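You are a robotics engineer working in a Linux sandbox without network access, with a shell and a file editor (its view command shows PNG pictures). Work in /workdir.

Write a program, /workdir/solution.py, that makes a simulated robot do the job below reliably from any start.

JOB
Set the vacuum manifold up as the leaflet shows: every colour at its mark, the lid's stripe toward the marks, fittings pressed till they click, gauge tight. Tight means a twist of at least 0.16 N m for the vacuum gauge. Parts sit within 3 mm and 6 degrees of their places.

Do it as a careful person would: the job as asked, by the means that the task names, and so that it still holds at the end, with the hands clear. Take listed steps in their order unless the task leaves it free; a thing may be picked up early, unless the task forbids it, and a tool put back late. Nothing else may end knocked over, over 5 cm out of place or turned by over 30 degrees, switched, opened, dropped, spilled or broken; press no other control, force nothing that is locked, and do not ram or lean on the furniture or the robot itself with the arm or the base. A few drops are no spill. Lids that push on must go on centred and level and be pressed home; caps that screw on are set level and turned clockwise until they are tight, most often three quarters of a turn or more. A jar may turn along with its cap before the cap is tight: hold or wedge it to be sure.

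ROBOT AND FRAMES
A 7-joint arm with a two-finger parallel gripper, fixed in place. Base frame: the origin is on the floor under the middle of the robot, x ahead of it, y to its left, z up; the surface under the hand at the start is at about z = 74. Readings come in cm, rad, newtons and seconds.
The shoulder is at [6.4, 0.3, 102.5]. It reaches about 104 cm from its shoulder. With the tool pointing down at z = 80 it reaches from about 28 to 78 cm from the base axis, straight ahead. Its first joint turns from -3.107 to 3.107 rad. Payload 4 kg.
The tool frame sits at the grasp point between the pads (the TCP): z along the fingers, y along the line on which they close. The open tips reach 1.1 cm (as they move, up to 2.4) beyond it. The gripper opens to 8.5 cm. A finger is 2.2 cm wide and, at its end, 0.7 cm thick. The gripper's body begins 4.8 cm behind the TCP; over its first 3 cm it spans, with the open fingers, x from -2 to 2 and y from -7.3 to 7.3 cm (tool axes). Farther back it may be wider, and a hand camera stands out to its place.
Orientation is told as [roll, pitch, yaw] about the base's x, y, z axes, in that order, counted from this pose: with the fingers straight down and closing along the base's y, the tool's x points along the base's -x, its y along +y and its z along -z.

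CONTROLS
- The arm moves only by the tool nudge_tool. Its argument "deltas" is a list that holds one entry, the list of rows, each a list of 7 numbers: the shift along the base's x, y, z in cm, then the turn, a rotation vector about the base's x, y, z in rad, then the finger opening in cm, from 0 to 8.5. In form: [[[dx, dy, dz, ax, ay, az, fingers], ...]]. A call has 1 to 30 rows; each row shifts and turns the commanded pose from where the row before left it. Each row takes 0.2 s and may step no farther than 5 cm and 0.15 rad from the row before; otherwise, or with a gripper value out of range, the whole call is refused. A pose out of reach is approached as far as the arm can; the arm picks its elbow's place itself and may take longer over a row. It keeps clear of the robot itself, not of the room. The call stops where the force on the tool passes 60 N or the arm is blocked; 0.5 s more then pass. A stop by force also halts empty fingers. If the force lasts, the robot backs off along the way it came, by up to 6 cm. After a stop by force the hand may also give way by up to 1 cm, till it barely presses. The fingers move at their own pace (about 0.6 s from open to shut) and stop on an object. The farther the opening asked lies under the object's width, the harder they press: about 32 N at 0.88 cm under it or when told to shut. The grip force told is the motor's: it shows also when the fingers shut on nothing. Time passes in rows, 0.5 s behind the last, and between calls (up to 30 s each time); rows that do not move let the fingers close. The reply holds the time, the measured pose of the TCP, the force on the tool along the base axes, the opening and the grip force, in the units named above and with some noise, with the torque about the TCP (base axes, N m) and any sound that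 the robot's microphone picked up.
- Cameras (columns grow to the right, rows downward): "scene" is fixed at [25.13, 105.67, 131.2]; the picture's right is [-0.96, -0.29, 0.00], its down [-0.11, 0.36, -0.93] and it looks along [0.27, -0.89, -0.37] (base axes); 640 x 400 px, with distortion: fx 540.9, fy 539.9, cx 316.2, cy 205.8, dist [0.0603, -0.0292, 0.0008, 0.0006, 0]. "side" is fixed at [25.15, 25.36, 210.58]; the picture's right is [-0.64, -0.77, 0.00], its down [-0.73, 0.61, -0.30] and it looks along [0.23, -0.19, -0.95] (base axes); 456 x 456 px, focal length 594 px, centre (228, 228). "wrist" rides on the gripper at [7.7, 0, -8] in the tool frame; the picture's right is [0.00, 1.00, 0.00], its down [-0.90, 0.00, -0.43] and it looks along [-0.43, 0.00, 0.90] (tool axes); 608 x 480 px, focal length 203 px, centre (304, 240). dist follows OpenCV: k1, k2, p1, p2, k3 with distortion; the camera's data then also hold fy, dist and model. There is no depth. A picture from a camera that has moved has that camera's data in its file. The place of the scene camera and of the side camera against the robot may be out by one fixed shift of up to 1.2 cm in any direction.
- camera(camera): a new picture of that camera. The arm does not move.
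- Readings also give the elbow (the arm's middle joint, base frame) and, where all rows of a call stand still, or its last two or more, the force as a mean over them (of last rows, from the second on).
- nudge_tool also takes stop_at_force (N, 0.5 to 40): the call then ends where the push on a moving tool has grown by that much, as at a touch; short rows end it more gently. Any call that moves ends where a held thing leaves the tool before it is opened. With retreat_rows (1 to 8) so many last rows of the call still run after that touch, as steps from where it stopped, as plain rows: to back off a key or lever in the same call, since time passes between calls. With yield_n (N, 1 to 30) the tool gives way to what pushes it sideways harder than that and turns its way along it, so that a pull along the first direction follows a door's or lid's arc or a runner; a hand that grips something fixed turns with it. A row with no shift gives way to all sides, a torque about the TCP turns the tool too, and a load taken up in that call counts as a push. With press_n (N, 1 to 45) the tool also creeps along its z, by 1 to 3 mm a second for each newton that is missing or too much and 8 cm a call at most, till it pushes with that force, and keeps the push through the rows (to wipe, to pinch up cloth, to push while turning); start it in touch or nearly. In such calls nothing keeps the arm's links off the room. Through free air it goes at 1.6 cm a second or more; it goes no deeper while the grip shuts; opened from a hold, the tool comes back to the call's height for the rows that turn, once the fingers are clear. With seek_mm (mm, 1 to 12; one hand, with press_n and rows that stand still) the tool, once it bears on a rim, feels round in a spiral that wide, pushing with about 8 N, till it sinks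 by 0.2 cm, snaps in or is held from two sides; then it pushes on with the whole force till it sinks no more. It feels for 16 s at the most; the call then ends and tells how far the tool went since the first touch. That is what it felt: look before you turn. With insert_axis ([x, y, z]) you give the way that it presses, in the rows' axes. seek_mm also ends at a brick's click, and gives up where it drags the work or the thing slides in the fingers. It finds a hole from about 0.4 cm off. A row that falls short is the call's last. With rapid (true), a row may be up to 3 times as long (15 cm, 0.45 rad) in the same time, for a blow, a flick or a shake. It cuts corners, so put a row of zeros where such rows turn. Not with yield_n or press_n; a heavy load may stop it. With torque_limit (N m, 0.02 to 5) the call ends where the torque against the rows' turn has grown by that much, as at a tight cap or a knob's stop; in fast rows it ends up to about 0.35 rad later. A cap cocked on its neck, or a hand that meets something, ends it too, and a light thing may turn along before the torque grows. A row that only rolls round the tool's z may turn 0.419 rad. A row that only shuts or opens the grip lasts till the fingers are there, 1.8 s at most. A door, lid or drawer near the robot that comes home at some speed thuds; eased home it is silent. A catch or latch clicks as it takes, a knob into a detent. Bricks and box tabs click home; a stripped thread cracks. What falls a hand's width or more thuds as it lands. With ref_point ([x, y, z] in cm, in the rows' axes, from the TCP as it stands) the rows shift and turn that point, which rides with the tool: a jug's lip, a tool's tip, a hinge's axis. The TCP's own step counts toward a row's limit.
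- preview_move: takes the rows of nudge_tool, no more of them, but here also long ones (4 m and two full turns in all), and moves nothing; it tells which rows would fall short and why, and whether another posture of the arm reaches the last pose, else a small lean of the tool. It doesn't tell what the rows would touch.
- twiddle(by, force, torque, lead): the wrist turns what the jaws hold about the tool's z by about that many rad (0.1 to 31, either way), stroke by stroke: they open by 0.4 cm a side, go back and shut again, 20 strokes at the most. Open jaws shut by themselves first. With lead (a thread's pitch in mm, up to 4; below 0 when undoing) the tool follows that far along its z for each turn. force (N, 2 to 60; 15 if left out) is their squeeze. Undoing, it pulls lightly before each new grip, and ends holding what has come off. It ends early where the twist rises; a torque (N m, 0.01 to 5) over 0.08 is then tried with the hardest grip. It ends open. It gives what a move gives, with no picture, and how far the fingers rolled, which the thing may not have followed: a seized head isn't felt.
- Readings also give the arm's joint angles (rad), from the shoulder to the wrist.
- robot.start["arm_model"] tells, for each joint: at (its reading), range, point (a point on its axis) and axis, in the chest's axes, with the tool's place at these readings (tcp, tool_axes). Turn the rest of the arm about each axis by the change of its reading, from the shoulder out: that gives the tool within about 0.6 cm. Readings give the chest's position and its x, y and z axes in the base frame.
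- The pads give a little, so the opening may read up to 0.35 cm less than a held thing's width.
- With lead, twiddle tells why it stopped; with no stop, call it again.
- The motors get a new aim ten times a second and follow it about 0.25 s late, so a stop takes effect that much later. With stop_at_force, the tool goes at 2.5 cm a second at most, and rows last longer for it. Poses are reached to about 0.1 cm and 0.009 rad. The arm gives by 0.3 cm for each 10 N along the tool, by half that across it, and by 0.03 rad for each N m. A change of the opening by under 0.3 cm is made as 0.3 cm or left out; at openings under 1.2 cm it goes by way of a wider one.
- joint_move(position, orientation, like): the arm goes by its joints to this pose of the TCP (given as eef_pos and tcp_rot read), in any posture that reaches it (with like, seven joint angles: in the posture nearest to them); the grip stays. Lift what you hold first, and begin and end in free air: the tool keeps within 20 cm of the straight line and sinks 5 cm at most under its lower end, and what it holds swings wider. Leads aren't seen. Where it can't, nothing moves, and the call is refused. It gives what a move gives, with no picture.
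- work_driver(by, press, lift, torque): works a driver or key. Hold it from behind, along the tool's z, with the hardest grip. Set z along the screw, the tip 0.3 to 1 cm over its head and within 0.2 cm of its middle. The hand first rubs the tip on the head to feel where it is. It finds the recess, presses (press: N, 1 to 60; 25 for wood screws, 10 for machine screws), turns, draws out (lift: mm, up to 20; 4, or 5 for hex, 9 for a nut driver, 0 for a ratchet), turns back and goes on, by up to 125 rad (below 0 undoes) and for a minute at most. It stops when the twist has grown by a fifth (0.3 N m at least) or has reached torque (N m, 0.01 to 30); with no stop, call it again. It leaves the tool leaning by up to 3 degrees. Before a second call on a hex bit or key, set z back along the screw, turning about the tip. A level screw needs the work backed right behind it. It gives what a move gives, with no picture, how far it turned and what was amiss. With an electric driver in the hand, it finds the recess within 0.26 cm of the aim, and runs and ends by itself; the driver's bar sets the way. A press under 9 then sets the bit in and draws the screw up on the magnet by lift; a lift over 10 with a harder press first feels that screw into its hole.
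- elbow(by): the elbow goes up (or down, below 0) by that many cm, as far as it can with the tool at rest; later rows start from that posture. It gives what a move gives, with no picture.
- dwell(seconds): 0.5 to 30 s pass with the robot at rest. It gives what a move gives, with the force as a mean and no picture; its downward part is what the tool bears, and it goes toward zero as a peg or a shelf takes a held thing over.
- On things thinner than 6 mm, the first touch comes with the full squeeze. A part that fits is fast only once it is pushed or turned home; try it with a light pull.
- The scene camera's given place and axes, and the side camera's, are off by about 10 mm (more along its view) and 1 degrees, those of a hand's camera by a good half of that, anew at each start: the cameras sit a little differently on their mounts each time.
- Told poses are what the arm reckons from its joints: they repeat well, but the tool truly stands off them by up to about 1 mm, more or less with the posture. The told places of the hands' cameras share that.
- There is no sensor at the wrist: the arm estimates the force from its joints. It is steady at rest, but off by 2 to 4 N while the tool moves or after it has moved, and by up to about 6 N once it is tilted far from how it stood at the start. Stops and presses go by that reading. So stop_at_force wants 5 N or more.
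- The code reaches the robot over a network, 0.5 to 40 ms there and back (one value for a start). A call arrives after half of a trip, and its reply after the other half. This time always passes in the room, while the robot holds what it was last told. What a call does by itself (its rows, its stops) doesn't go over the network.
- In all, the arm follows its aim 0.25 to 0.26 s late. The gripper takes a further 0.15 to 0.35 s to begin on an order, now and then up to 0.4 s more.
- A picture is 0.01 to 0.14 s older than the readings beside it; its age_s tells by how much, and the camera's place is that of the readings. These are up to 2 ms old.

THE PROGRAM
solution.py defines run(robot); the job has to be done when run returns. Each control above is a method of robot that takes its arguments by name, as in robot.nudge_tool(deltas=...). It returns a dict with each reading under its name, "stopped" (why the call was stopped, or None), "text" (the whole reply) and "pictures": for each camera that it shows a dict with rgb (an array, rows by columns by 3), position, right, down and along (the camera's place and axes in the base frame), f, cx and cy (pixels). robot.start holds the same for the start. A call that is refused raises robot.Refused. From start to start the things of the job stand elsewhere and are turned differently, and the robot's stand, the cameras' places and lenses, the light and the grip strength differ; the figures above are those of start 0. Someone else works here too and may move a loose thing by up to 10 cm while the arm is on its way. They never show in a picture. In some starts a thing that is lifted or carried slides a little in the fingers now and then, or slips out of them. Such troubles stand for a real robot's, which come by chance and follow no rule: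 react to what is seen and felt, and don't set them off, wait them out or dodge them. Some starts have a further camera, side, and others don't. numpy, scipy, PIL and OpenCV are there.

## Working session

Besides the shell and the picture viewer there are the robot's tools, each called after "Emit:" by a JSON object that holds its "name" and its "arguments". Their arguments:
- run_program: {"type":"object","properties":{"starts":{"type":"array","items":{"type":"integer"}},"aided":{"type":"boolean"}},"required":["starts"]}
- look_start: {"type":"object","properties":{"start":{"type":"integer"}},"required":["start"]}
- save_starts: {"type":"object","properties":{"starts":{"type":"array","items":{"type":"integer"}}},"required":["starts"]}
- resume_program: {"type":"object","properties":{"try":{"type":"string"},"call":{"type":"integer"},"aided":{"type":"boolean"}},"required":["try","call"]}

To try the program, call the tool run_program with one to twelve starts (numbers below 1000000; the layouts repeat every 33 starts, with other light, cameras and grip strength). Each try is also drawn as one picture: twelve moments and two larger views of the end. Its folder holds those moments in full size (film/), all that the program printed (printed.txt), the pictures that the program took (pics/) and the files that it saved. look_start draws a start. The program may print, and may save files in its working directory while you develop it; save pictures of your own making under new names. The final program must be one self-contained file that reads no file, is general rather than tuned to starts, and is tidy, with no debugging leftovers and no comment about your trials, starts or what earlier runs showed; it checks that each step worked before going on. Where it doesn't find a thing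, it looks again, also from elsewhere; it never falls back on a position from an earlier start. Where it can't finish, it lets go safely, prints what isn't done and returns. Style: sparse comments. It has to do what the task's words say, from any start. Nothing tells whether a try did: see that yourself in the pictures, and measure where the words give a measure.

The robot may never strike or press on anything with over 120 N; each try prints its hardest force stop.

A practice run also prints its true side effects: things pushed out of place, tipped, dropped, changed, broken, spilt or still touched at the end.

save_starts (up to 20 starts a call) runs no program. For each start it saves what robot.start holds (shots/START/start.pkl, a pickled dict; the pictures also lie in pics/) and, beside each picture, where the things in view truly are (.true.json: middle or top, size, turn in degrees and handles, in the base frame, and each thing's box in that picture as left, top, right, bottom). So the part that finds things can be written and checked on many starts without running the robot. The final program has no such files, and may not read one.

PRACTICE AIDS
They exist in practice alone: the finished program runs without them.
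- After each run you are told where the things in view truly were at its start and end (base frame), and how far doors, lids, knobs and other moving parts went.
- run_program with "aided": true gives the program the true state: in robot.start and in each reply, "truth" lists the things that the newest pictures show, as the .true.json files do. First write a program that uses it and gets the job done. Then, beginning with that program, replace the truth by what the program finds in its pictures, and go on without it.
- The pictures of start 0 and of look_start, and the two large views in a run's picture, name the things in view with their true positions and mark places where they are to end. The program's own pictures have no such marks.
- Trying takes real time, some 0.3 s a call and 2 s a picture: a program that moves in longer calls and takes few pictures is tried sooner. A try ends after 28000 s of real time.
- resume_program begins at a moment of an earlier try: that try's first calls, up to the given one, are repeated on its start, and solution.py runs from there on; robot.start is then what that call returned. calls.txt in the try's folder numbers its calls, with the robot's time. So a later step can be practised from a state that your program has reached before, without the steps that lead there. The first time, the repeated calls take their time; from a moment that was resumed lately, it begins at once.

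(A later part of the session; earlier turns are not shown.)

```bash
cd /workdir && cat src/e_arm.py src/f_find.py
```

```text
# ---------------------------------------------------------------- the arm

SHOULDER = np.array([6.0, 0.0, 102.49])
UPPER, FORE, HAND = 42.08, 31.44, 30.95
Q_HIGH = np.array([3.054, 2.199, 3.054, 2.53, 3.054, 2.042, 3.054])
Q_LOW = np.array([-3.054, -2.199, -3.054, 0.035, -3.054, -2.042, -3.054])
OPEN = 8.5


def axis_turns(angles, i, j):
    M = np.tile(np.eye(3), (len(angles), 1, 1))
    M[:, i, i], M[:, j, j], M[:, j, i], M[:, i, j] = np.cos(angles), np.cos(angles), np.sin(angles), -np.sin(angles)
    return M


def postures(pose, swivel=np.linspace(-0.9, 0.9, 19)):
    """Joint angles that reach a tool pose, for each elbow swivel and both wrist branches."""
    wrist = pose.p - HAND * pose.R[:, 2] - SHOULDER
    d = np.linalg.norm(wrist)
    if not 25 < d < UPPER + FORE - 0.6:
        return np.zeros((0, 7)), np.zeros(0)
    u = wrist / d
    along = (UPPER ** 2 - FORE ** 2 + d * d) / (2 * d)
    up = unit(Z - u[2] * u)
    elbow = along * u + np.sqrt(UPPER ** 2 - along ** 2) * (np.outer(np.cos(swivel), up) + np.outer(np.sin(swivel), np.cross(u, up)))
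    q1, q2 = np.arctan2(elbow[:, 1], elbow[:, 0]), np.arccos(elbow[:, 2] / UPPER)
    A = axis_turns(q1, 0, 1) @ axis_turns(q2, 2, 0)
    fore = np.einsum("nji,nj->ni", A, (wrist - elbow) / FORE)
    q3, q4 = np.arctan2(-fore[:, 1], fore[:, 0]), np.arccos(np.clip(fore[:, 2], -1, 1))
    M = (A @ axis_turns(-q3, 0, 1) @ axis_turns(q4, 2, 0)).transpose(0, 2, 1) @ (pose.R * [-1, -1, 1])
    q5, q6, q7 = -np.arctan2(M[:, 1, 2], M[:, 0, 2]), np.arccos(np.clip(M[:, 2, 2], -1, 1)), -np.arctan2(M[:, 2, 1], -M[:, 2, 0])
    return np.r_[np.c_[q1, q2, q3, q4, q5, q6, q7], np.c_[q1, q2, q3, q4, wrap(q5 + PI), -q6, wrap(q7 + PI)]], np.r_[swivel, swivel]


def room(q):
    return np.minimum(q - Q_LOW, Q_HIGH - q).min(-1)


def forward(q):
    """The tool's pose and the Jacobian at these joint angles."""
    R, p, axes, points = np.eye(3), SHOULDER, [], []
    for axis, length, angle in zip((Z, Y, -Z, Y, -Z, Y, -Z), (0, 0, UPPER, 0, FORE, 0, HAND), q):
        axes.append(R @ axis), points.append(p)
        R = R @ turn(axis * angle)
        p = p + length * R[:, 2]
    return Pose(p, R * [-1, -1, 1]), np.r_[np.cross(axes, p - np.array(points)).T / 30, np.transpose(axes)]


def sample(poses, step=2.5, swing=0.13):
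    out = []
    for a, b in zip(poses, poses[1:]):
        twist = a.twist_to(b)
        n = int(max(np.linalg.norm(twist[:3]) / step, np.linalg.norm(twist[3:]) / swing)) + 1
        out += [a.moved(twist * (k + 1) / n) for k in range(n)]
    return out


def track(q, poses):
    """The joint angles that the arm ends with after following the poses, or None if it cannot follow them."""
    least = min(0.06, room(q) - 0.02)
    for goal in sample([forward(q)[0], *poses]) + [poses[-1]]:
        pose, J = forward(q)
        step = J.T @ np.linalg.solve(J @ J.T + 1e-6 * np.eye(6), pose.twist_to(goal) / (30, 30, 30, 1, 1, 1))
        q = q + step
        if room(q) < least or q[3] < 0.2 or np.abs(step).max() > 0.45:
            return None
    return q


def aimed(spin=0.0, lean=0.0, toward=0.0):
    """Fingers down with the camera toward the heading `spin`, then leant so that they point toward the heading `toward`."""
    return turn(level(toward - PI / 2) * lean) @ turn(Z * (spin + PI)) @ DOWN


class Arm:
    """The robot's moves. `pose` is the measured pose of the tool and `aim` the commanded one."""

    def __init__(self, robot):
        self.robot, self.grip = robot, OPEN
        self.read(robot.start)

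    def read(self, reply, aim=None):
        self.reply, self.stopped = reply, reply["stopped"]
        self.pose = Pose(reply["eef_pos"], Rotation.from_euler("xyz", reply["tcp_rot"]).as_matrix() @ DOWN)
        self.q, self.opening, self.force = np.array(reply["joint angles"]), reply["opening"], np.array(reply["force"])
        self.aim = self.pose if aim is None or self.stopped else aim
        return not self.stopped

    def send(self, poses, **options):
        for i in range(0, len(poses), 30):
            part = poses[i:i + 30]
            rows = [[*map(float, a.twist_to(b)), self.grip] for a, b in zip([self.aim] + part, part)]
            if not self.read(self.robot.nudge_tool(deltas=[rows], **options), None if "press_n" in options else part[-1]):
                return False
        return True

    def move(self, *poses, step=4.0, swing=0.14, grip=None, **options):
        if grip is not None:
            self.grip = float(np.clip(grip, 0, OPEN))
        rows = []
        for before, a, b in zip((self.aim, self.aim) + poses, (self.aim,) + poses, poses):
            corner = (a.p - before.p) @ (b.p - a.p) < 0.9 * np.linalg.norm(a.p - before.p) * np.linalg.norm(b.p - a.p)
            rows += rows[-1:] * int(corner) + sample([a, b], step, swing)
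        return self.send(rows, **options)

    def stay(self, rows=1, grip=None, **options):
        if grip is not None:
            self.grip = float(np.clip(grip, 0, OPEN))
        return self.send([self.aim] * rows, **options)

    def exact(self, goal):
        """The pose to command so that the measured one becomes the goal."""
        return goal.moved(self.pose.twist_to(self.aim))

    def jump(self, pose, q):
        angles = Rotation.from_matrix(pose.R @ DOWN).as_euler("xyz")
        try:
            return self.read(self.robot.joint_move(position=pose.p.tolist(), orientation=angles.tolist(), like=q.tolist()), pose)
        except self.robot.Refused:
            return False


def reachable(pose):
    q = postures(pose, np.array([-0.5, 0, 0.5]))[0]
    return len(q) > 0 and room(q).max() > 0.12


def routes(start, goal, gap):
    """Ways from one pose to another along which gap(pose) stays safe, the shortest first."""
    need = min(1.2, gap(start) - 0.1, gap(goal) - 0.1)
    w = rotvec(goal.R @ start.R.T)
    turns = [[start.R, goal.R]]
    if np.linalg.norm(w) > 0.5:
        spin = 2 * np.arctan2(w[2] * np.tan(np.linalg.norm(w) / 2), np.linalg.norm(w))
        lean = rotvec(turn(-Z * spin) @ goal.R @ start.R.T)
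        for whole in (spin, spin - 2 * PI * np.sign(spin)):
            turns.append([turn(Z * whole * t) @ turn(lean * t) @ start.R for t in np.linspace(0, 1, 7)])
        upright = [align(end.R[:, 2], -Z) @ end.R for end in (start, goal)]
        spin = rotvec(upright[1] @ upright[0].T)[2]
        for whole in (spin, spin - 2 * PI * np.sign(spin)):
            turns.append([start.R] + [turn(Z * whole * t) @ upright[0] for t in np.linspace(0, 1, 4)] + [goal.R])
    for rotations in turns:
        ways = []
        for rise in (None, 0, 3, 6, 10, 15):
            ends = [start.p, goal.p] if rise is None else [np.r_[e.p[:2], max(start.p[2], goal.p[2]) + rise] for e in (start, goal)]
            way = [Pose(ends[0] + (ends[1] - ends[0]) * k / (len(rotations) - 1), R) for k, R in enumerate(rotations)]
            ways.append([pose for pose in way if np.abs(start.twist_to(pose)).max() > 1e-6 and np.abs(goal.twist_to(pose)).max() > 1e-6] + [goal])
        yield (way for way in ways if all(gap(pose) > need for pose in sample([start, *way], 2.0)))


def plans(q, start, goal, gap, then=()):
    """Clear ways that the arm can follow, each with the joint angles at its end and after the poses `then`."""
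    ends = []
    for ways in routes(start, goal, gap):
        for way in islice(ways, 1):
            end = track(q, way)
            if end is not None and then:
                end = track(end, list(then))
            if end is not None and all(np.abs(end - other).max() > 0.5 for other in ends):
                ends.append(end)
                yield way, end


# ---------------------------------------------------------------- finding things

def blobs(view, kind, least=6):
    """Picture centres and areas of the patches of one kind of surface."""
    mask = ((view.share(kind) > 0.5) & (view.free > 0)).astype(np.uint8)
    _, _, stats, centres = cv2.connectedComponentsWithStats(mask)
    keep = np.nonzero(stats[1:, 4] >= least)[0] + 1
    return centres[keep], stats[keep, 4]


def find_tank(views):
    guesses = []
    for view in views:
        spots = {c: view.on_plane(blobs(view, c)[0], TABLE + MARK_Z) for c in COLOURS}
        x = dict(zip(ORDER, PLACES))
        for a, b in combinations(COLOURS, 2):
            for p in spots[a]:
                for q in spots[b][np.abs(np.linalg.norm(spots[b] - p, axis=1) / (x[b] - x[a]) - 1) < 0.12]:
                    pose = flat((p + q) / 2, heading(q - p)) * Pose((-(x[a] + x[b]) / 2, -MARK_Y, -MARK_Z))
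                    miss = [np.linalg.norm(spots[c] - pose((x[c], MARK_Y, MARK_Z)), axis=1).min(initial=1.0) for c in COLOURS]
                    guesses.append((sum(miss), pose, view))
    fits = [fit_flat(MARKS, pose, [view], reaches=(5, 3, 2)) for _, pose, view in sorted(guesses, key=lambda g: g[0])[:6]]
    best = max(fits, key=lambda f: f.score * min(f.count, 100), default=None)
    return best.pose if best and best.score > 0.35 else None


def calibrate(lens, tank, views):
    """Refines the camera's place on the tool, and the tank's pose, from views of the marks."""
    for _ in range(3):
        seen = []
        for view in views:
            own = fit_flat(MARKS, tank, [view], rise=0.5, spin=0.05, reaches=(12, 8, 5, 3, 2))
            points, uv, normal, owner = outline(MARKS, own.pose, view)
            if own.score > 0.4 and len(uv) > 40:
                offset, strength = find_edges(MARKS, view, uv, normal, owner, 2.5)
                k = strength > 0.5
                seen.append((view, points[k], (uv + normal * offset[:, None])[k], normal[k], np.c_[PLACES[owner[k]], np.full((k.sum(), 2), (MARK_Y, MARK_Z))]))

        def solve(x):
            return MOUNT * Pose(x[:3], turn(x[3:6])), tank.moved(np.r_[x[6:9], 0, 0, x[9]])

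        def misses(x):
            mount, pose = solve(x)
            out = [x[:3] / 0.6, x[3:6] / 0.01, x[10:] / 0.05, [(pose.p[2] - TABLE) / 0.02]]
            for view, points, uv, normal, middle in seen:
                points = middle + (points - middle) * (1 + x[10], 1 + x[11], 1)
                out.append(((view.project(pose(points), view.tool * mount)[0] - uv) * normal).sum(1))
            return np.concatenate(out)

        result = least_squares(misses, np.zeros(12), loss="soft_l1", f_scale=0.5)
        lens.mount, tank = solve(result.x)
        for view in views:
            view.draw_gripper()
    log('calibrated', len(seen), 'mad %.2f' % np.median(np.abs(result.fun)), tank.p, lens.mount.p)  #DBG
    return tank


def consensus(views, kind, points, blur=0.0, least=1, blockers=()):
    """How well the views that see each point agree on a kind of surface there; nan where too few see it."""
    total, count = np.zeros(points.shape[:-1]), np.zeros(points.shape[:-1])
    for view in views:
        image = view.share(kind)
        if blur:
            image = cv2.GaussianBlur(image, (0, 0), blur * view.f / max(view.eye.p[2] - TABLE - 2, 8))
        seen = view.sees(points, blockers)
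        total += look_up(image, view.project(points)[0]) * seen
        count += seen
    return np.where(count >= least, total / np.maximum(count, 1), np.nan)


class Ground:
    """The table top as the views show it: how far it extends, and where it is bare."""

    def __init__(self, views):
        cells = lattice(np.arange(20.0, 112), np.arange(-90.0, 85), [TABLE])[:, :, 0]
        bare = (np.nan_to_num(consensus(views, "table", cells)) > 0.55).astype(np.uint8)
        _, labels, stats, _ = cv2.connectedComponentsWithStats(cv2.morphologyEx(bare, cv2.MORPH_OPEN, np.ones((3, 3), np.uint8)))
        self.bare = cells[(labels > 0) & (stats[labels, 4] > 0.1 * stats[1:, 4].max())]
        self.edges = ConvexHull(self.bare[:, :2]).equations

    def margin(self, points):
        return -(points[..., :2] @ self.edges[:, :2].T + self.edges[:, 2]).max(-1)


def sweep(thing, views, area, ground):
    """The best few places for a large flat thing within an area (x0, x1, y0, y1)."""
    cells = lattice(np.arange(area[0] - 14, area[1] + 14, 0.5), np.arange(area[2] - 14, area[3] + 14, 0.5), [TABLE])[:, :, 0]
    on_table = ground.margin(cells) > -1.5
    maps = [np.where(on_table, np.nan_to_num(consensus(views, kind, cells + z * Z), nan=0.25), kind == "table").astype(np.float32) for kind, z, _, _ in thing.probes]
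    best = []
    for yaw in deg(np.arange(-thing.facing, thing.facing, 5)):
        score = 0
        for image, (_, _, weight, points) in zip(maps, thing.probes):
            offsets = np.round(points @ turn(Z * yaw)[:2, :2].T * 2).astype(int)
            r = np.abs(offsets).max()
            kernel = np.zeros((2 * r + 1, 2 * r + 1), np.float32)
            np.add.at(kernel, tuple((offsets + r).T), weight / len(points))
            score = score + cv2.filter2D(image, -1, kernel, borderType=cv2.BORDER_CONSTANT)
        score = np.where(on_table, score, -9)
        at = np.unravel_index(score.argmax(), score.shape)
        best.append((score[at], flat(cells[at] + thing.floor * Z, yaw)))
    return [pose for _, pose in sorted(best, key=lambda b: -b[0])[:6]]


def unexplained(view, kind, solids, ground):
    """The view's patches of one kind, without the room beyond the table and without the given solids."""
    rows, columns = view.free.shape
    pixels = lattice(np.arange(1.5, rows, 4), np.arange(1.5, columns, 4))[..., ::-1]
    mask = cv2.resize(((ground.margin(view.on_plane(pixels, TABLE)) > 0) | (kind in HUES)).astype(np.uint8), (columns, rows))
    for solid in solids:
        uv, depth = view.project(solid.pose(corners(-solid.half - 0.25, solid.half + 0.25)))
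        if depth.max() > 1:
            cv2.fillConvexPoly(mask, cv2.convexHull(np.clip(uv, -3e4, 3e4).astype(np.int32)), 0)
    rest = copy(view)
    rest.free = view.free * mask
    rest.maps = {kind: view.share(kind) * rest.free}
    return rest


def seeds(views, kind, area, ground, taken, blockers, blur, count):
    """Points in space where the views agree on a patch of one kind of surface."""
    step, height = (0.6, 9.5 if kind in HUES else 6.5) if area[3] - area[2] > 45 else (0.45, 21)
    points = lattice(np.arange(area[0], area[1], step), np.arange(area[2], area[3], step), TABLE + np.arange(0.6, height, step)).reshape(-1, 3)
    points = points[ground.margin(points) > -1.5]
    points = points[np.nan_to_num(consensus(views, kind, points, blur, 2)) > 0.12]
    for solid in taken:
        points = points[solid.distance(points) > 0.15]
    score = np.nan_to_num(consensus(views, kind, points, blur, 2, blockers))
    if kind not in HUES:
        score -= np.nan_to_num(consensus(views, kind, points, 3 * blur, 2, blockers)) * 0.7
    score *= 1 - 1 / np.maximum(sum(view.sees(points, blockers) for view in views), 1)
    out = []
    while len(out) < count and score.max(initial=0) > 0.08:
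        out.append(points[score.argmax()])
        score[np.linalg.norm((points - out[-1]) * (1, 1, 0.5), axis=1) < 1.2 + blur] = 0
    return out


def best_views(views, point, blockers=(), count=3):
    """The nearest views that see a point."""
    views = sorted((v for v in views if v.sees(point[None], blockers)[0]), key=lambda v: np.linalg.norm(v.eye.p - point))
    return views[:count]


def in_the_way(blockers, views, point, radius):
    around = point + np.r_[corners([-radius] * 3, [radius] * 3) * 0.7, np.eye(3) * radius, -np.eye(3) * radius, [(0, 0, 0)]]
    return [box for box in blockers if any(box.hides(around, view.eye.p).any() for view in views) or box.distance(point) < radius]


def refine(thing, pose, views, blockers=(), reaches=(4, 3, 2, 1.5), **more):
    if isinstance(thing, (PartsTray, LidTray, Tank)):
        return fit_flat(thing.model, pose, views, reaches=reaches, blockers=blockers)
    result = fit_free(thing.model, pose, views, thing.pivot, spin=thing.spin, reaches=reaches, blockers=blockers, **more)
    if thing.keys and len(reaches) > 2:
        result.edge, result.like = result.score, likeness(thing, result.pose.p[None], result.pose.R[None, :, 2], views, blockers, 0.05)[0]  #DBG
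        result.score = np.sqrt(result.score * ramp(likeness(thing, result.pose.p[None], result.pose.R[None, :, 2], views, blockers, 0.05)[0], 0.6, 0.95))
    return result


def merit(result):
    return result.score * min(1, result.count / 50) if result.pose.p[2] > TABLE - 1 else 0


def likeness(thing, origins, axes, views, blockers, doubt=1.0):
    """For many poses of a round thing, how well its colours are seen on it and are absent beside it."""
    total, weight = 0.0, 1e-6
    for view in views:
        ray = view.eye.p - origins - thing.pivot[2] * axes
        side = np.cross(axes, ray)
        cos = (axes * ray).sum(1) / np.linalg.norm(ray, axis=1)
        facing = np.c_[np.sqrt(1.01 - cos ** 2), ramp(cos, 0.1, 0.5), ramp(-cos, 0.1, 0.5)]
        side /= np.linalg.norm(side, axis=1, keepdims=True) + 1e-9
        frames = np.stack([np.cross(side, axes), side, axes], 1)
        for kind, sign, local, face in thing.samples:
            points = origins[:, None] + local @ frames
            seen = view.sees(points, blockers) * np.abs(sign) * facing[:, face]
            share = look_up(view.share(kind), view.project(points)[0])
            unseen = doubt * (np.abs(sign) - seen).sum(1)
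            total = total + (seen * np.where(sign > 0, share, 1 - share)).sum(1) + 0.62 * unseen
            weight = weight + seen.sum(1) + unseen
    return total / weight


def guess_at(thing, seed, key, views, blockers):
    """Likely poses of a round thing that has its point `key` near the seed, with their likeness."""
    axes = np.array([level(yaw) * np.cos(deg(pitch)) + Z * np.sin(deg(pitch)) for pitch in thing.pitches
                     for yaw in np.arange(0, 2 * PI, PI / 12 if abs(pitch) < 90 else 7)])
    middles = np.tile(seed, (len(axes), 1))
    rng = np.random.default_rng(0)
    for spread, keep, brood in ((1.0, 16, 12), (0.7, 10, 30), (0.35, 6, 30)):
        middles, axes = np.repeat(middles, brood, 0), np.repeat(axes, brood, 0)
        shake = rng.normal(size=(2, len(axes), 3)) * spread * (np.arange(len(axes)) % brood > 0)[:, None]
        middles, axes = middles + 0.3 * shake[0], axes + 0.12 * shake[1]
        axes /= np.linalg.norm(axes, axis=1, keepdims=True)
        origins = middles - key[2] * axes
        score = likeness(thing, origins, axes, views, blockers) - (np.minimum(origins[:, 2], middles[:, 2] - thing.radius / 2) < TABLE - 0.2)
        chosen = []
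        while len(chosen) < keep:
            chosen.append((score.max(), score.argmax()))
            score = np.where(axes @ axes[chosen[-1][1]] > np.cos(0.3), score - 1, score)
        middles, axes = middles[[k for _, k in chosen]], axes[[k for _, k in chosen]]
    return [(s, Pose(m - key[2] * a, align(Z, a + 1e-6 * X))) for (s, _), m, a in zip(chosen, middles, axes) if s > chosen[0][0] - 0.03][:3]


def fit_at(thing, seed, key, views, blockers):
    """The best fit of a small thing that has its point `key` near the seed."""
    views = best_views(views, seed + 0.4 * Z, blockers, 4)
    if len(views) < 2:
        return Fit(Pose(), 0, 0)
    blockers = in_the_way(blockers, views, seed, thing.length * 0.7)
    rolls = [Pose(R=turn(Z * a)) for a in np.arange(0, 6.2, PI / 3 if thing.spin > 0.1 else 7)]
    rough = [refine(thing, pose * roll, views[:3], blockers, (5, 3), spacing=3) for _, pose in guess_at(thing, seed, key, views, blockers) for roll in rolls]
    return max((refine(thing, f.pose, views[:3], blockers, (4, 3, 2, 1.5)) for f in sorted(rough, key=merit)[-2:]), key=merit)


def band_vote(tube, pose, views):
    """How clearly the best side views show a standing tube's colour at this pose."""
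    votes = [0.0]
    for view in views:
        ray = unit(pose.inv()(view.eye.p) - tube.pivot)
        points = pose([0.75 * level(heading(ray) + a) + z * Z for a in (-0.7, 0, 0.7) for z in (5.5, 6.2, 6.9)])
        if ray[2] < 0.97 and view.sees(points).all():
            votes.append(float(look_up(view.share(tube.colour), view.project(points)[0]).mean()))
    return np.mean(sorted(votes)[-max(2, len(votes) // 2):])


class Scene:
    """All the things of the job and where they were last seen."""

    def __init__(self):
        self.tank, self.leaflet, self.parts_tray, self.lid_tray = Tank("tank"), Leaflet("leaflet"), PartsTray("parts tray"), LidTray("lid tray")
        self.gauge, self.rack, self.lid, self.plug = Gauge("gauge"), Rack("rack"), Lid("lid"), Plug("plug")
        self.tubes, self.stopcocks, self.columns = ([kind(c) for c in COLOURS] for kind in (Tube, Stopcock, Column))
        self.things = [self.tank, self.leaflet, self.parts_tray, self.lid_tray, self.lid, self.rack, self.gauge, *self.tubes, *self.columns, *self.stopcocks, self.plug]
        self.ground = None

    def solids(self, *without):
        return [solid for t in self.things if t.pose and t not in without for solid in t.solids(t.pose)]

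    def blockers(self, *without):
        return [solid for t in self.things if t.pose and t not in without for solid in t.opaque(t.pose)]

    def obstacles(self, *without):
        return Obstacles(self.solids(*without))

    def refit(self, thing, views, **more):
        blockers = in_the_way(self.blockers(thing), views, thing.centre, thing.length * 0.7) if thing.keys else self.blockers(thing)
        return refine(thing, thing.pose, views, blockers, **more)

    def credible(self, thing, result, without=(), keen=0.0):
        """Whether a fit is good, and for a small thing: whether it rests on something without sinking into it."""
        good = merit(result) > thing.least - keen
        if not good or not thing.keys:
            return good
        others = self.obstacles(thing, *without)
        axis = result.pose(np.outer(np.linspace(0, 1, 11), Z) * thing.length)
        return others.gap(axis[6:10]) > 0.3 and others.gap(axis, 4) < thing.radius + 0.8

    def search(self, things, views, area, keen=0.0):
        """Looks for things within an area (x0, x1, y0, y1). Sets the poses of those it finds, and gives the others."""
        missing = list(things)

        def take(thing, result):
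            if thing in missing and self.credible(thing, result, missing, keen):
                thing.pose, thing.merit = result.pose, merit(result)
                missing.remove(thing)

        for thing in [t for t in things if not t.keys]:
            poses = sweep(thing, views, area, self.ground)
            fits = [refine(thing, pose, best_views(views, pose.p, count=4), reaches=(8, 6, 4, 3, 2)) for pose in poses] if thing.model else [Fit(poses[0], 1, 100)]
            take(thing, max(fits, key=merit))
        if self.parts_tray.pose:
            slots = [self.parts_tray.pose * Pose((BARS[2][0], y, 1.4)) for y in BAR_HOLES]
            votes = [(band_vote(tube, slot, views), tube, slot) for tube in missing if tube in self.tubes for slot in slots]
            for vote, tube, slot in sorted(votes, key=lambda v: -v[0]):
                take(tube, Fit(slot, vote, 100))
        for kind, key_of in self.keyed(missing):
            wanted = [t for t in key_of if t in missing]
            taken, blockers = self.solids(*missing), self.blockers(*missing)
            if not wanted:
                continue
            alike = [Box(self.tank.pose, (-9.3, MARK_Y - 0.7, MARK_Z - 0.1), (9.3, MARK_Y + 0.7, MARK_Z))] + (blockers if kind not in HUES else [
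                s for t in self.things if t.pose and t not in missing and (t.colour == kind or t is self.leaflet) for s in t.solids(t.pose)])
            rest = [unexplained(view, kind, alike, self.ground) for view in views]
            spots = seeds(rest, kind, area, self.ground, taken, blockers, 0.5 * min(t.radius for t in wanted), 2 + len(wanted))
            spots += [self.lid_tray.pose((x, y, z + 1.0)) + (t is self.gauge) * 1.4 * Z for t, (x, y, _, z, _) in zip((self.plug, self.gauge), HOLDERS)
                      if t in wanted and self.lid_tray.pose]
            fits = [[fit_at(t, seed, key_of[t], views, blockers) for seed in spots] for t in wanted]
            print("FITS", kind, [[(np.round(f.pose(t.pivot)).astype(int).tolist(), round(f.edge, 2), round(f.like, 2), round(merit(f), 2)) for f in row if merit(f) > 0.4] for t, row in zip(wanted, fits)]) if "VERBOSE" in globals() else 0  #DBG
            choices = [[(t, f) for f in row if self.credible(t, f, missing, keen)] + [None] for t, row in zip(wanted, fits)]
            sets = [[c for c in choice if c] for choice in product(*choices)]
            apart = [s for s in sets if all(np.linalg.norm(f.pose(key_of[t]) - g.pose(key_of[u])) > 1.2 for (t, f), (u, g) in combinations(s, 2))]
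            for thing, result in max(apart, key=lambda s: sum(merit(f) - 0.25 for _, f in s)):
                take(thing, result)
        return missing

    def keyed(self, things):
        """The small things in groups that share a kind of surface to look for."""
        groups = {}
        for thing in things:
            for kind, key in thing.keys:
                groups.setdefault((kind, thing is self.gauge), {})[thing] = key
        return [(kind, group) for (kind, _), group in groups.items()]
```

```bash
cd /workdir && cat src/g_job.py
```

```text
# ---------------------------------------------------------------- the job

HOME = Pose((50, 0, 103), aimed(0, 0.25, 0))
LUER = 0.78


class Setback(Exception):
    """A step went wrong and has to be begun again."""


class Seat:
    """A place on a parent thing: the point where a thing's origin ends, and how deep it sinks to get there."""

    def __init__(self, parent, point, depth, yaws=deg(np.arange(0, 360, 15))):
        self.parent, self.point, self.depth, self.yaws = parent, point, depth, yaws

    @property
    def pose(self):
        return flat(self.parent.pose(self.point), self.parent.pose.yaw)

    def poses(self):
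        return [self.pose * flat((0, 0, 0), yaw) for yaw in self.yaws]

    def holds(self, thing):
        off = thing.centre - self.pose(thing.pivot)
        turned = len(self.yaws) < 3 and np.abs(wrap(thing.pose.yaw - self.pose.yaw - np.array(self.yaws))).min() > 0.06
        return thing.upright and np.hypot(*off[:2]) < 0.5 and abs(off[2]) < 0.45 and not turned


class Hand:
    """Looking, taking and carrying."""

    def __init__(self, robot):
        self.robot, self.arm, self.lens, self.scene = robot, Arm(robot), Lens(), Scene()
        self.held, self.hold, self.rounds = None, None, 0

    def look(self):
        return View(self.robot.camera(camera="wrist")["pictures"]["wrist"], self.arm.opening, self.lens)

    def clearance(self, *openings, thing=None, hold=None):
        """A function that tells how far the hand, and a thing held in it, keep from everything else."""
        obstacles = self.scene.obstacles(thing)
        load = hold(thing.hull()) if hold else None
        return lambda pose: min([obstacles.hand_gap(pose, o) for o in openings] + ([obstacles.gap(pose(load))] if hold else []))

    def move(self, *poses, **options):
        if not self.arm.move(*poses, **options):
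            raise Setback(self.arm.stopped)

    def go(self, goal, grip=None, easy=False):
        """Moves to a pose by a clear way, if there is one."""
        gap = self.clearance(*{self.arm.opening, grip or self.arm.opening}, thing=self.held, hold=self.hold)
        if reachable(goal) and gap(goal) > 0.9:
            for way, q in plans(self.arm.q, self.arm.aim, goal, gap):
                if not easy or abs(q[4]) < 1.5 and abs(q[2]) < 0.9:
                    self.move(*way, grip=grip)
                    return True
        return False

    def rise(self, height=100.0):
        for shift in (Z * (height - self.arm.aim.p[2]), Z * 0.6 * (height - self.arm.aim.p[2]) - 5 * X, 4 * Z, Z):
            if self.arm.aim.p[2] < height and track(self.arm.q, [self.arm.aim + shift]) is not None:
                self.move(self.arm.aim + shift)

    def rest(self):
        """Takes up the posture from which the table is reached best."""
        self.rise()
        self.go(Pose(HOME.p, self.arm.aim.R)) or self.go(HOME)
        q = postures(HOME, np.zeros(1))[0]
        if not self.arm.jump(HOME, q[np.abs(q[:, 4]).argmin()]):
            raise Setback("no way to the rest pose")
        self.arm.stay(2, grip=OPEN)

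    def peer(self, points, eyes, costs):
        """Takes a picture of the points from the cheapest camera place that can be reached."""
        outward = heading(points.mean(0) - SHOULDER)
        turns = np.array([self.arm.aim.R] + [aimed(outward + deg(spin), deg(lean), outward) for lean in (0, 15, 30, 45) for spin in range(-150, 151, 30)])
        rays = np.einsum("rji,epj->erpi", turns @ self.lens.mount.R, points[None] - eyes[:, None])
        u, v = np.moveaxis(rays[..., :2] / np.maximum(rays[..., 2:], 0.1), -1, 0)
        places = eyes[:, None] - turns @ self.lens.mount.p
        reach = np.linalg.norm(places - HAND * turns[:, :, 2] - SHOULDER, axis=2)
        cost = np.add.outer(costs, [0.25 * np.linalg.norm(rotvec(R @ self.arm.aim.R.T)) + 0.4 * (1 + R[2, 2]) for R in turns])
        cost += 4 * ((np.abs(u) > 1.3) | (v < -1.05) | (v > 0.12)).mean(2) + 0.3 * np.hypot(u.mean(2), v.mean(2) + 0.35) + 99 * (np.abs(reach - 49) > 22)
        for _ in range(2):
            gap, tries = self.clearance(OPEN), 0
            for e, r in zip(*np.unravel_index(np.argsort(cost, None)[:400], cost.shape)):
                pose = Pose(places[e, r], turns[r])
                if tries < 12 and cost[e, r] < 90 and gap(pose) > 1.0:
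                    tries += 1
                    if self.go(pose, OPEN, easy=True):
                        return self.look()
            self.rest()
        raise Setback("no place to look from")

    def look_at(self, thing, others=()):
        """A close picture of a thing, from another side than the other views."""
        points = thing.pose(thing.hull())
        points = points[::len(points) // 24 + 1]
        standing = bool(thing.keys) and thing.upright
        distance, tilt = (12.5, 32 if standing else 18) if thing.keys else (19, 22)
        blockers = [b for b in self.scene.blockers(thing) if b.distance(thing.centre) < 14]
        eyes, costs = [], []
        for slope, azimuth in product((10, 20, 30, 42), range(0, 360, 30)):
            ray = level(deg(azimuth)) * np.sin(deg(slope)) + Z * np.cos(deg(slope))
            hidden = np.any([b.hides(points, thing.centre + ray * distance) for b in blockers] + [np.zeros(len(points))], 0).mean()
            apart = min([np.linalg.norm(np.cross(ray, unit(v.eye.p - thing.centre))) for v in others], default=1)
            for stretch in (1, 1.25, 1.6):
                eyes.append(thing.centre + ray * distance * stretch)
                costs.append(3 * hidden + abs(slope - tilt) / 40 + 1.5 * (stretch - 1) + 4 * max(0, 0.6 - apart))
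        return self.peer(points, np.array(eyes), np.array(costs))

    def look_down(self, point, height, size):
        """A picture of a square of the table, from about above it."""
        shifts = lattice([-8, -4, 0], [-3, 0, 3], [0, 3, 7]).reshape(-1, 3)
        return self.peer(point + corners((-size, -size, 0), (size, size, 0)), point + height * Z + shifts, np.linalg.norm(shifts, axis=1) / 6)

    def area(self, centre=None, size=0):
        if centre is not None:
            return centre[0] - size, centre[0] + size, centre[1] - size, centre[1] + size
        x, y, _ = self.scene.tank.pose.p
        return x - 32, x + 30, y - 62, y + 62

    def scan(self):
        """Pictures of the whole working area; each round takes them from other places."""
        x, y, _ = self.scene.tank.pose.p + 5 * level(2.4 * self.rounds) * (self.rounds > 0)
        self.rounds += 1
        return [self.look_down(np.array((x + dx, y + dy, TABLE)), 29, 12) for dx, dy in ((-6, 40), (-4, 19), (-12, 0), (-4, -22), (0, -44))]

    def scan_tray(self):
        tray = self.scene.parts_tray.pose
        side = 1 if self.rounds % 2 else -1
        spots = [(-4, 6 * side), (4, -6 * side), (4, 6 * side), (12, 7 * side), (12, -5 * side)] + [(20, 6), (20, -6), (9, 14), (9, -14)] * (self.rounds > 1)
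        return [self.look_down(tray((x, y, 1)), 19.5, 7) for x, y in spots] if tray else []

    def survey(self):
        scene = self.scene
        self.look_first()
        marks = scene.tank.pose((0, MARK_Y, MARK_Z))
        views = self.views
        scene.ground = Ground(views)
        scene.search([scene.leaflet], views, self.area())
        for spin, lean, toward, back in ((110, 5, 0, (7, 0, 14.5)), (60, 30, 90, (4, 0, 16.5)), (-60, 30, -90, (4, 0, 16.5)), (-120, 10, 0, (7, 0, 14.5))):
            R = aimed(deg(spin), deg(lean), deg(toward))
            if self.go(Pose(marks - R @ back, R)):
                views.append(self.look())
        scene.tank.pose = calibrate(self.lens, scene.tank.pose, views)
        near = list(views)
        views += self.scan()
        scene.ground = Ground(views)
        scene.search([t for t in scene.things[1:] if not t.keys or t in scene.tubes], views, self.area())
        R = aimed(0, deg(5), 0)
        if any(self.go(Pose(marks - R @ (8, 0, height), R)) for height in range(5, 14)):
            views.append(self.look())
            scene.tank.pose = calibrate(self.lens, scene.tank.pose, near + views[-1:])
        views += self.scan_tray()
        scene.search(scene.things[1:], views, self.area(), keen=0.08)

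    def look_first(self):
        View(self.robot.start["pictures"]["wrist"], self.arm.opening, self.lens)
        self.rest()
        self.views = []
        for shift in ((0, 0, 0), (4, -14, -2), (4, 14, -2), (-6, 0, 3)):
            if self.go(HOME + shift):
                self.views.append(self.look())
                self.scene.tank.pose = find_tank(self.views)
                if self.scene.tank.pose:
                    return
        raise Setback("the tank is not to be seen")

    def confirm(self, thing, views):
        """Fits a thing and its neighbours to new views; looks round it for those that are not where they were."""
        scene, centre = self.scene, thing.centre
        lost = []
        for other in sorted((t for t in scene.things[2:] if t.pose and (t is thing or not t.done)), key=lambda t: bool(t.keys)):
            if other is thing or other.keys and np.linalg.norm(other.centre - centre) < 8 or not other.keys and other.solids(other.pose)[0].distance(centre) < 6:
                result = scene.refit(other, views, reaches=(8, 5, 3, 2, 1.5))
                log("  refit", other.name, "%.2f %d" % (result.score, result.count), result.pose(other.pivot) - other.centre)  #DBG
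                if merit(result) > other.least + 0.08 and (other is thing or result.count > 120):
                    other.pose, other.merit = result.pose, merit(result)
                elif other is thing or result.count > 200 and merit(result) < other.least - 0.1:
                    lost.append(other)
        unknown = [t for t in scene.things[2:] if t.keys and (not t.pose or t in lost or thing in lost and t.colour == thing.colour and not t.done
                                                              and np.linalg.norm(t.centre - centre) < 8)]
        wanted = [t for t in lost if not t.keys] + unknown
        missing = scene.search(wanted, views, self.area(centre, 12)) if wanted else []
        log("  searched", [t.name for t in wanted], "missing", [t.name for t in missing]) if wanted else 0  #DBG
        if thing in missing:
            thing.pose = None
        return bool(thing.pose) and np.linalg.norm(thing.centre - centre) < 2

    def find(self, thing):
        """Makes sure where a thing is now. Gives the close views that show it."""
        scene = self.scene
        for _ in range(6):
            if thing.pose:
                views = [self.look_at(thing)]
                views.append(self.look_at(thing, views))
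                if self.confirm(thing, views):
                    return views
            if not thing.pose:
                views = self.scan() + (self.scan_tray() if thing.keys else [])
                self.follow_tank(views)
                scene.search([t for t in scene.things[2:] if not t.pose or not t.done], views, self.area(), keen=0.14)
        raise Setback("not found")

    def follow_tank(self, views):
        """Moves the tank, and all that is on it, to where the views show it."""
        scene = self.scene
        result = scene.refit(scene.tank, views, reaches=(8, 5, 3, 2))
        pose = result.pose if merit(result) > 0.35 else find_tank(views)
        if pose:
            change = pose * scene.tank.pose.inv()
            for thing in [scene.tank] + [t for t in scene.things if t.done]:
                thing.pose = change * thing.pose

    def takes(self, thing, grips):
        """The grips that are clear and in reach, each with its opening and cost, the best first."""
        obstacles, out = self.scene.obstacles(thing), []
        for grip in grips:
            tool = thing.pose * grip.pose
            if 26 < np.linalg.norm(tool.p - HAND * tool.R[:, 2] - SHOULDER) < 72.3:
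                options = []
                for slack in (0.35, 0.7, 1.1, 1.8):
                    opening = min(grip.width + slack, OPEN)
                    gap = min(obstacles.hand_gap(tool, opening, 0.8), obstacles.hand_gap(tool, grip.width, 0.8) if slack < 0.4 else 1)
                    if gap < 0.18:
                        break
                    options.append((grip.cost + 3 * max(0, 0.32 - gap) + 1.2 * max(0, 0.9 - slack) + 0.1 * abs(slack - 1.1), opening))
                if options:
                    out.append((*min(options), grip))
        return [(grip, opening) for _, opening, grip in sorted(out, key=lambda o: o[0])]

    def puts(self, thing, grip, poses, above):
        """The tool poses that set a gripped thing at one of the poses and can let go there, the best first."""
        obstacles, out = self.scene.obstacles(thing), []
        for pose in poses:
            tool = pose * grip
            q = [postures(end, np.zeros(1))[0] for end in (tool, tool + above * Z)]
            if len(q[0]) and len(q[1]) and tool.R[2, 2] < 0.05:
                gap = obstacles.hand_gap(tool, self.width + 0.45, 1.0)
                ease = min(room(q[0]).max(), room(q[1]).max(), 0.5)
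                if gap > 0.12 and ease > 0.1:
                    out.append((-2 * min(gap, 0.6) - 2 * ease + 0.3 * (1 - tool.R[:2, 2] @ unit(tool.p - SHOULDER)[:2]), tool))
        return [tool for _, tool in sorted(out, key=lambda o: o[0])]

    def lift_height(self, thing, tool, gap):
        return next((h for h in np.arange(3.0, 14) if gap(tool + h * Z) > 1.3), 14.0)

    def choose(self, thing, grips, poses, above, tries=24):
        """A grip, its opening and the way to it, such that the thing can then be carried to one of the poses."""
        obstacles, seen = self.scene.obstacles(thing), []
        for grip, opening in self.takes(thing, grips):
            tool = thing.pose * grip.pose
            if any(np.linalg.norm(rotvec(tool.R @ other.R.T)) < 0.1 and np.linalg.norm(tool.p - other.p) < 1 for other in seen):
                continue
            if not reachable(tool) or min(obstacles.hand_gap(tool + h * Z, opening, 0.5) for h in (0.7, 1.5, 2.5, 3.5)) < 0.18:
                continue
            self.width = grip.width
            ends = self.puts(thing, grip.pose, poses, above)
            if not ends:
                continue
            seen.append(tool)
            if len(seen) > tries:
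                break
            laden = self.clearance(grip.width, thing=thing, hold=grip.pose.inv())
            lifted = tool + self.lift_height(thing, tool, laden) * Z
            for way, q in plans(self.arm.q, self.arm.aim, tool + 3.5 * Z, self.clearance(opening, self.arm.opening), [tool, lifted]):
                for end in ends[:8]:
                    if any(plans(q, lifted, end + above * Z, laden, [end])):
                        log("  grip", "cost %.2f" % grip.cost, "open %.2f" % opening, "lean %.0f" % np.degrees(between(tool.R[:, 2], -Z)), grip.pose.p, "axis", grip.pose.R[2], "tried", len(seen))  #DBG
                        return grip, opening, way
        return None

    def take(self, thing, views, grip, opening, way):
        """Takes a thing after a last look at it."""
        arm, before = self.arm, thing.pose
        self.move(*way, grip=opening)
        arm.stay(2)
        view = self.look()
        alone, result = (self.scene.refit(thing, v) for v in ([view], views + [view, view]))
        log("  last look %.2f %d, all %.2f" % (alone.score, alone.count, result.score), result.pose(thing.pivot) - thing.centre)  #DBG
        if alone.count > 30 and (alone.score < 0.6 * thing.least or np.linalg.norm(alone.pose(thing.pivot) - thing.centre) > 0.8):
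            raise Setback("it has been moved")
        thing.pose = result.pose
        change = align(before.R[:, 2], thing.pose.R[:, 2]) if thing.keys else thing.pose.R @ before.R.T
        tool = Pose(thing.centre, change) * Pose(-before(thing.pivot)) * before * grip.pose
        tool += max(0, 0.25 - self.scene.obstacles(thing).hand_gap(tool, grip.width, 0.5)) * Z
        self.move(arm.exact(tool + 1.2 * Z), step=1.2)
        arm.move(arm.exact(tool), step=0.3, stop_at_force=9)
        log("  at grip", arm.pose.p - tool.p, arm.force, arm.stopped)  #DBG
        if arm.pose.p[2] > tool.p[2] + 0.25:
            raise Setback("the fingers met something")
        self.shut(thing, grip.width)

    def shut(self, thing, width):
        arm = self.arm
        arm.stay(1, grip=0)
        log("  shut %.2f of %.2f" % (arm.opening, width), arm.reply["gripper_force"], arm.force, arm.stopped)  #DBG
        if abs(arm.opening - width + 0.1) > 0.4:
            raise Setback("the grip is not right")
        hold = arm.pose.inv() * thing.pose
        pinch = hold.inv()((0, 0, finger_tip(width) - 0.7))
        k = np.abs(hold.R[1]).argmax()
        if thing.keys and k != 2:
            pinch, change = Z * pinch[2], align(hold.R[:, 2], hold.R[:, 2] * (1, 0, 1))
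        else:
            pinch[k], change = thing.length / 2 * (k == 2), align(hold.R[:, k], Y * np.sign(hold.R[1, k]))
        self.held, self.width = thing, width
        self.hold = Pose(hold(pinch) * (1, 0, 1), change) * Pose(-hold(pinch)) * hold

    def check_hold(self, view):
        """Refines where the held thing sits in the fingers; it may have slid."""
        thing, own = self.held, copy(view)
        if self.arm.opening < self.width - 0.5 or self.arm.opening < 0.1:
            raise Setback("it has slipped out")
        own.tool = Pose()
        pinch, hold = Z * (finger_tip(self.width) - 0.7), self.hold

        def place(x):
            return Pose(pinch + x[:3], turn(x[3:6])) * Pose(-pinch) * hold * flat((0, 0, 0), x[6])

        spin = thing.spin if thing.keys else 1e-4
        firm = fit(thing.model, place, [0.04, 0.1, 0.04, 0.01, 0.015, 0.01, spin], [own], (5, 3, 2, 1.5))
        slid = fit(thing.model, place, [0.4, 0.1, 0.4, 0.02, 0.15, 0.02, spin], [own], (14, 9, 6, 4, 2.5, 1.5))
        log("  hold firm %.2f %d" % (firm.score, firm.count), firm.x, "slid %.2f" % slid.score, slid.x)  #DBG
        self.hold = (slid if slid.score > 1.15 * firm.score + 0.03 else firm).pose

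    def carry(self, poses, above):
        """Lifts the held thing and brings it over one of the poses."""
        arm, thing = self.arm, self.held
        gap = self.clearance(self.width, thing=thing, hold=self.hold)
        height = self.lift_height(thing, arm.aim, gap)
        self.move(arm.aim + 1 * Z, step=0.4)
        self.move(arm.aim + (height - 1) * Z, step=2)
        self.check_hold(self.look())
        gap = self.clearance(self.width, thing=thing, hold=self.hold)
        for end in self.puts(thing, self.hold.inv(), poses, above):
            for way, _ in plans(arm.q, arm.aim, end + above * Z, gap, [end]):
                self.move(*way, step=3, swing=0.12)
                return end
        raise Setback("no way to carry it")

    def let_go(self, back=3.5):
        """Opens the fingers as far as there is room, and draws them back."""
        arm, thing = self.arm, self.held
        thing.pose, self.held, self.hold = arm.pose * self.hold, None, None
        others = self.scene.obstacles(thing)
        opening = max([self.width + 0.45] + [o for o in self.width + np.array([0.7, 1.0, 1.4]) if o <= OPEN and others.hand_gap(arm.pose, o) > 0.3])
        arm.stay(1, grip=opening)
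        arm.stay(2)
        gap = self.clearance(opening)
        steps = [[arm.aim + d * h for h in np.arange(0.7, 12, 0.7)] for d in (Z, -arm.aim.R[:, 2], unit(Z - arm.aim.R[:, 2]))]
        steps = [s[:next((k for k in range(3, len(s)) if gap(s[k]) > 1.3), len(s)) + 1] for s in steps]
        way = max(steps, key=lambda s: min(gap(pose) for pose in s) - 9 * (track(arm.q, s[-1:]) is None))
        self.move(way[1], step=0.5)
        self.move(way[-1], step=1.5)
```

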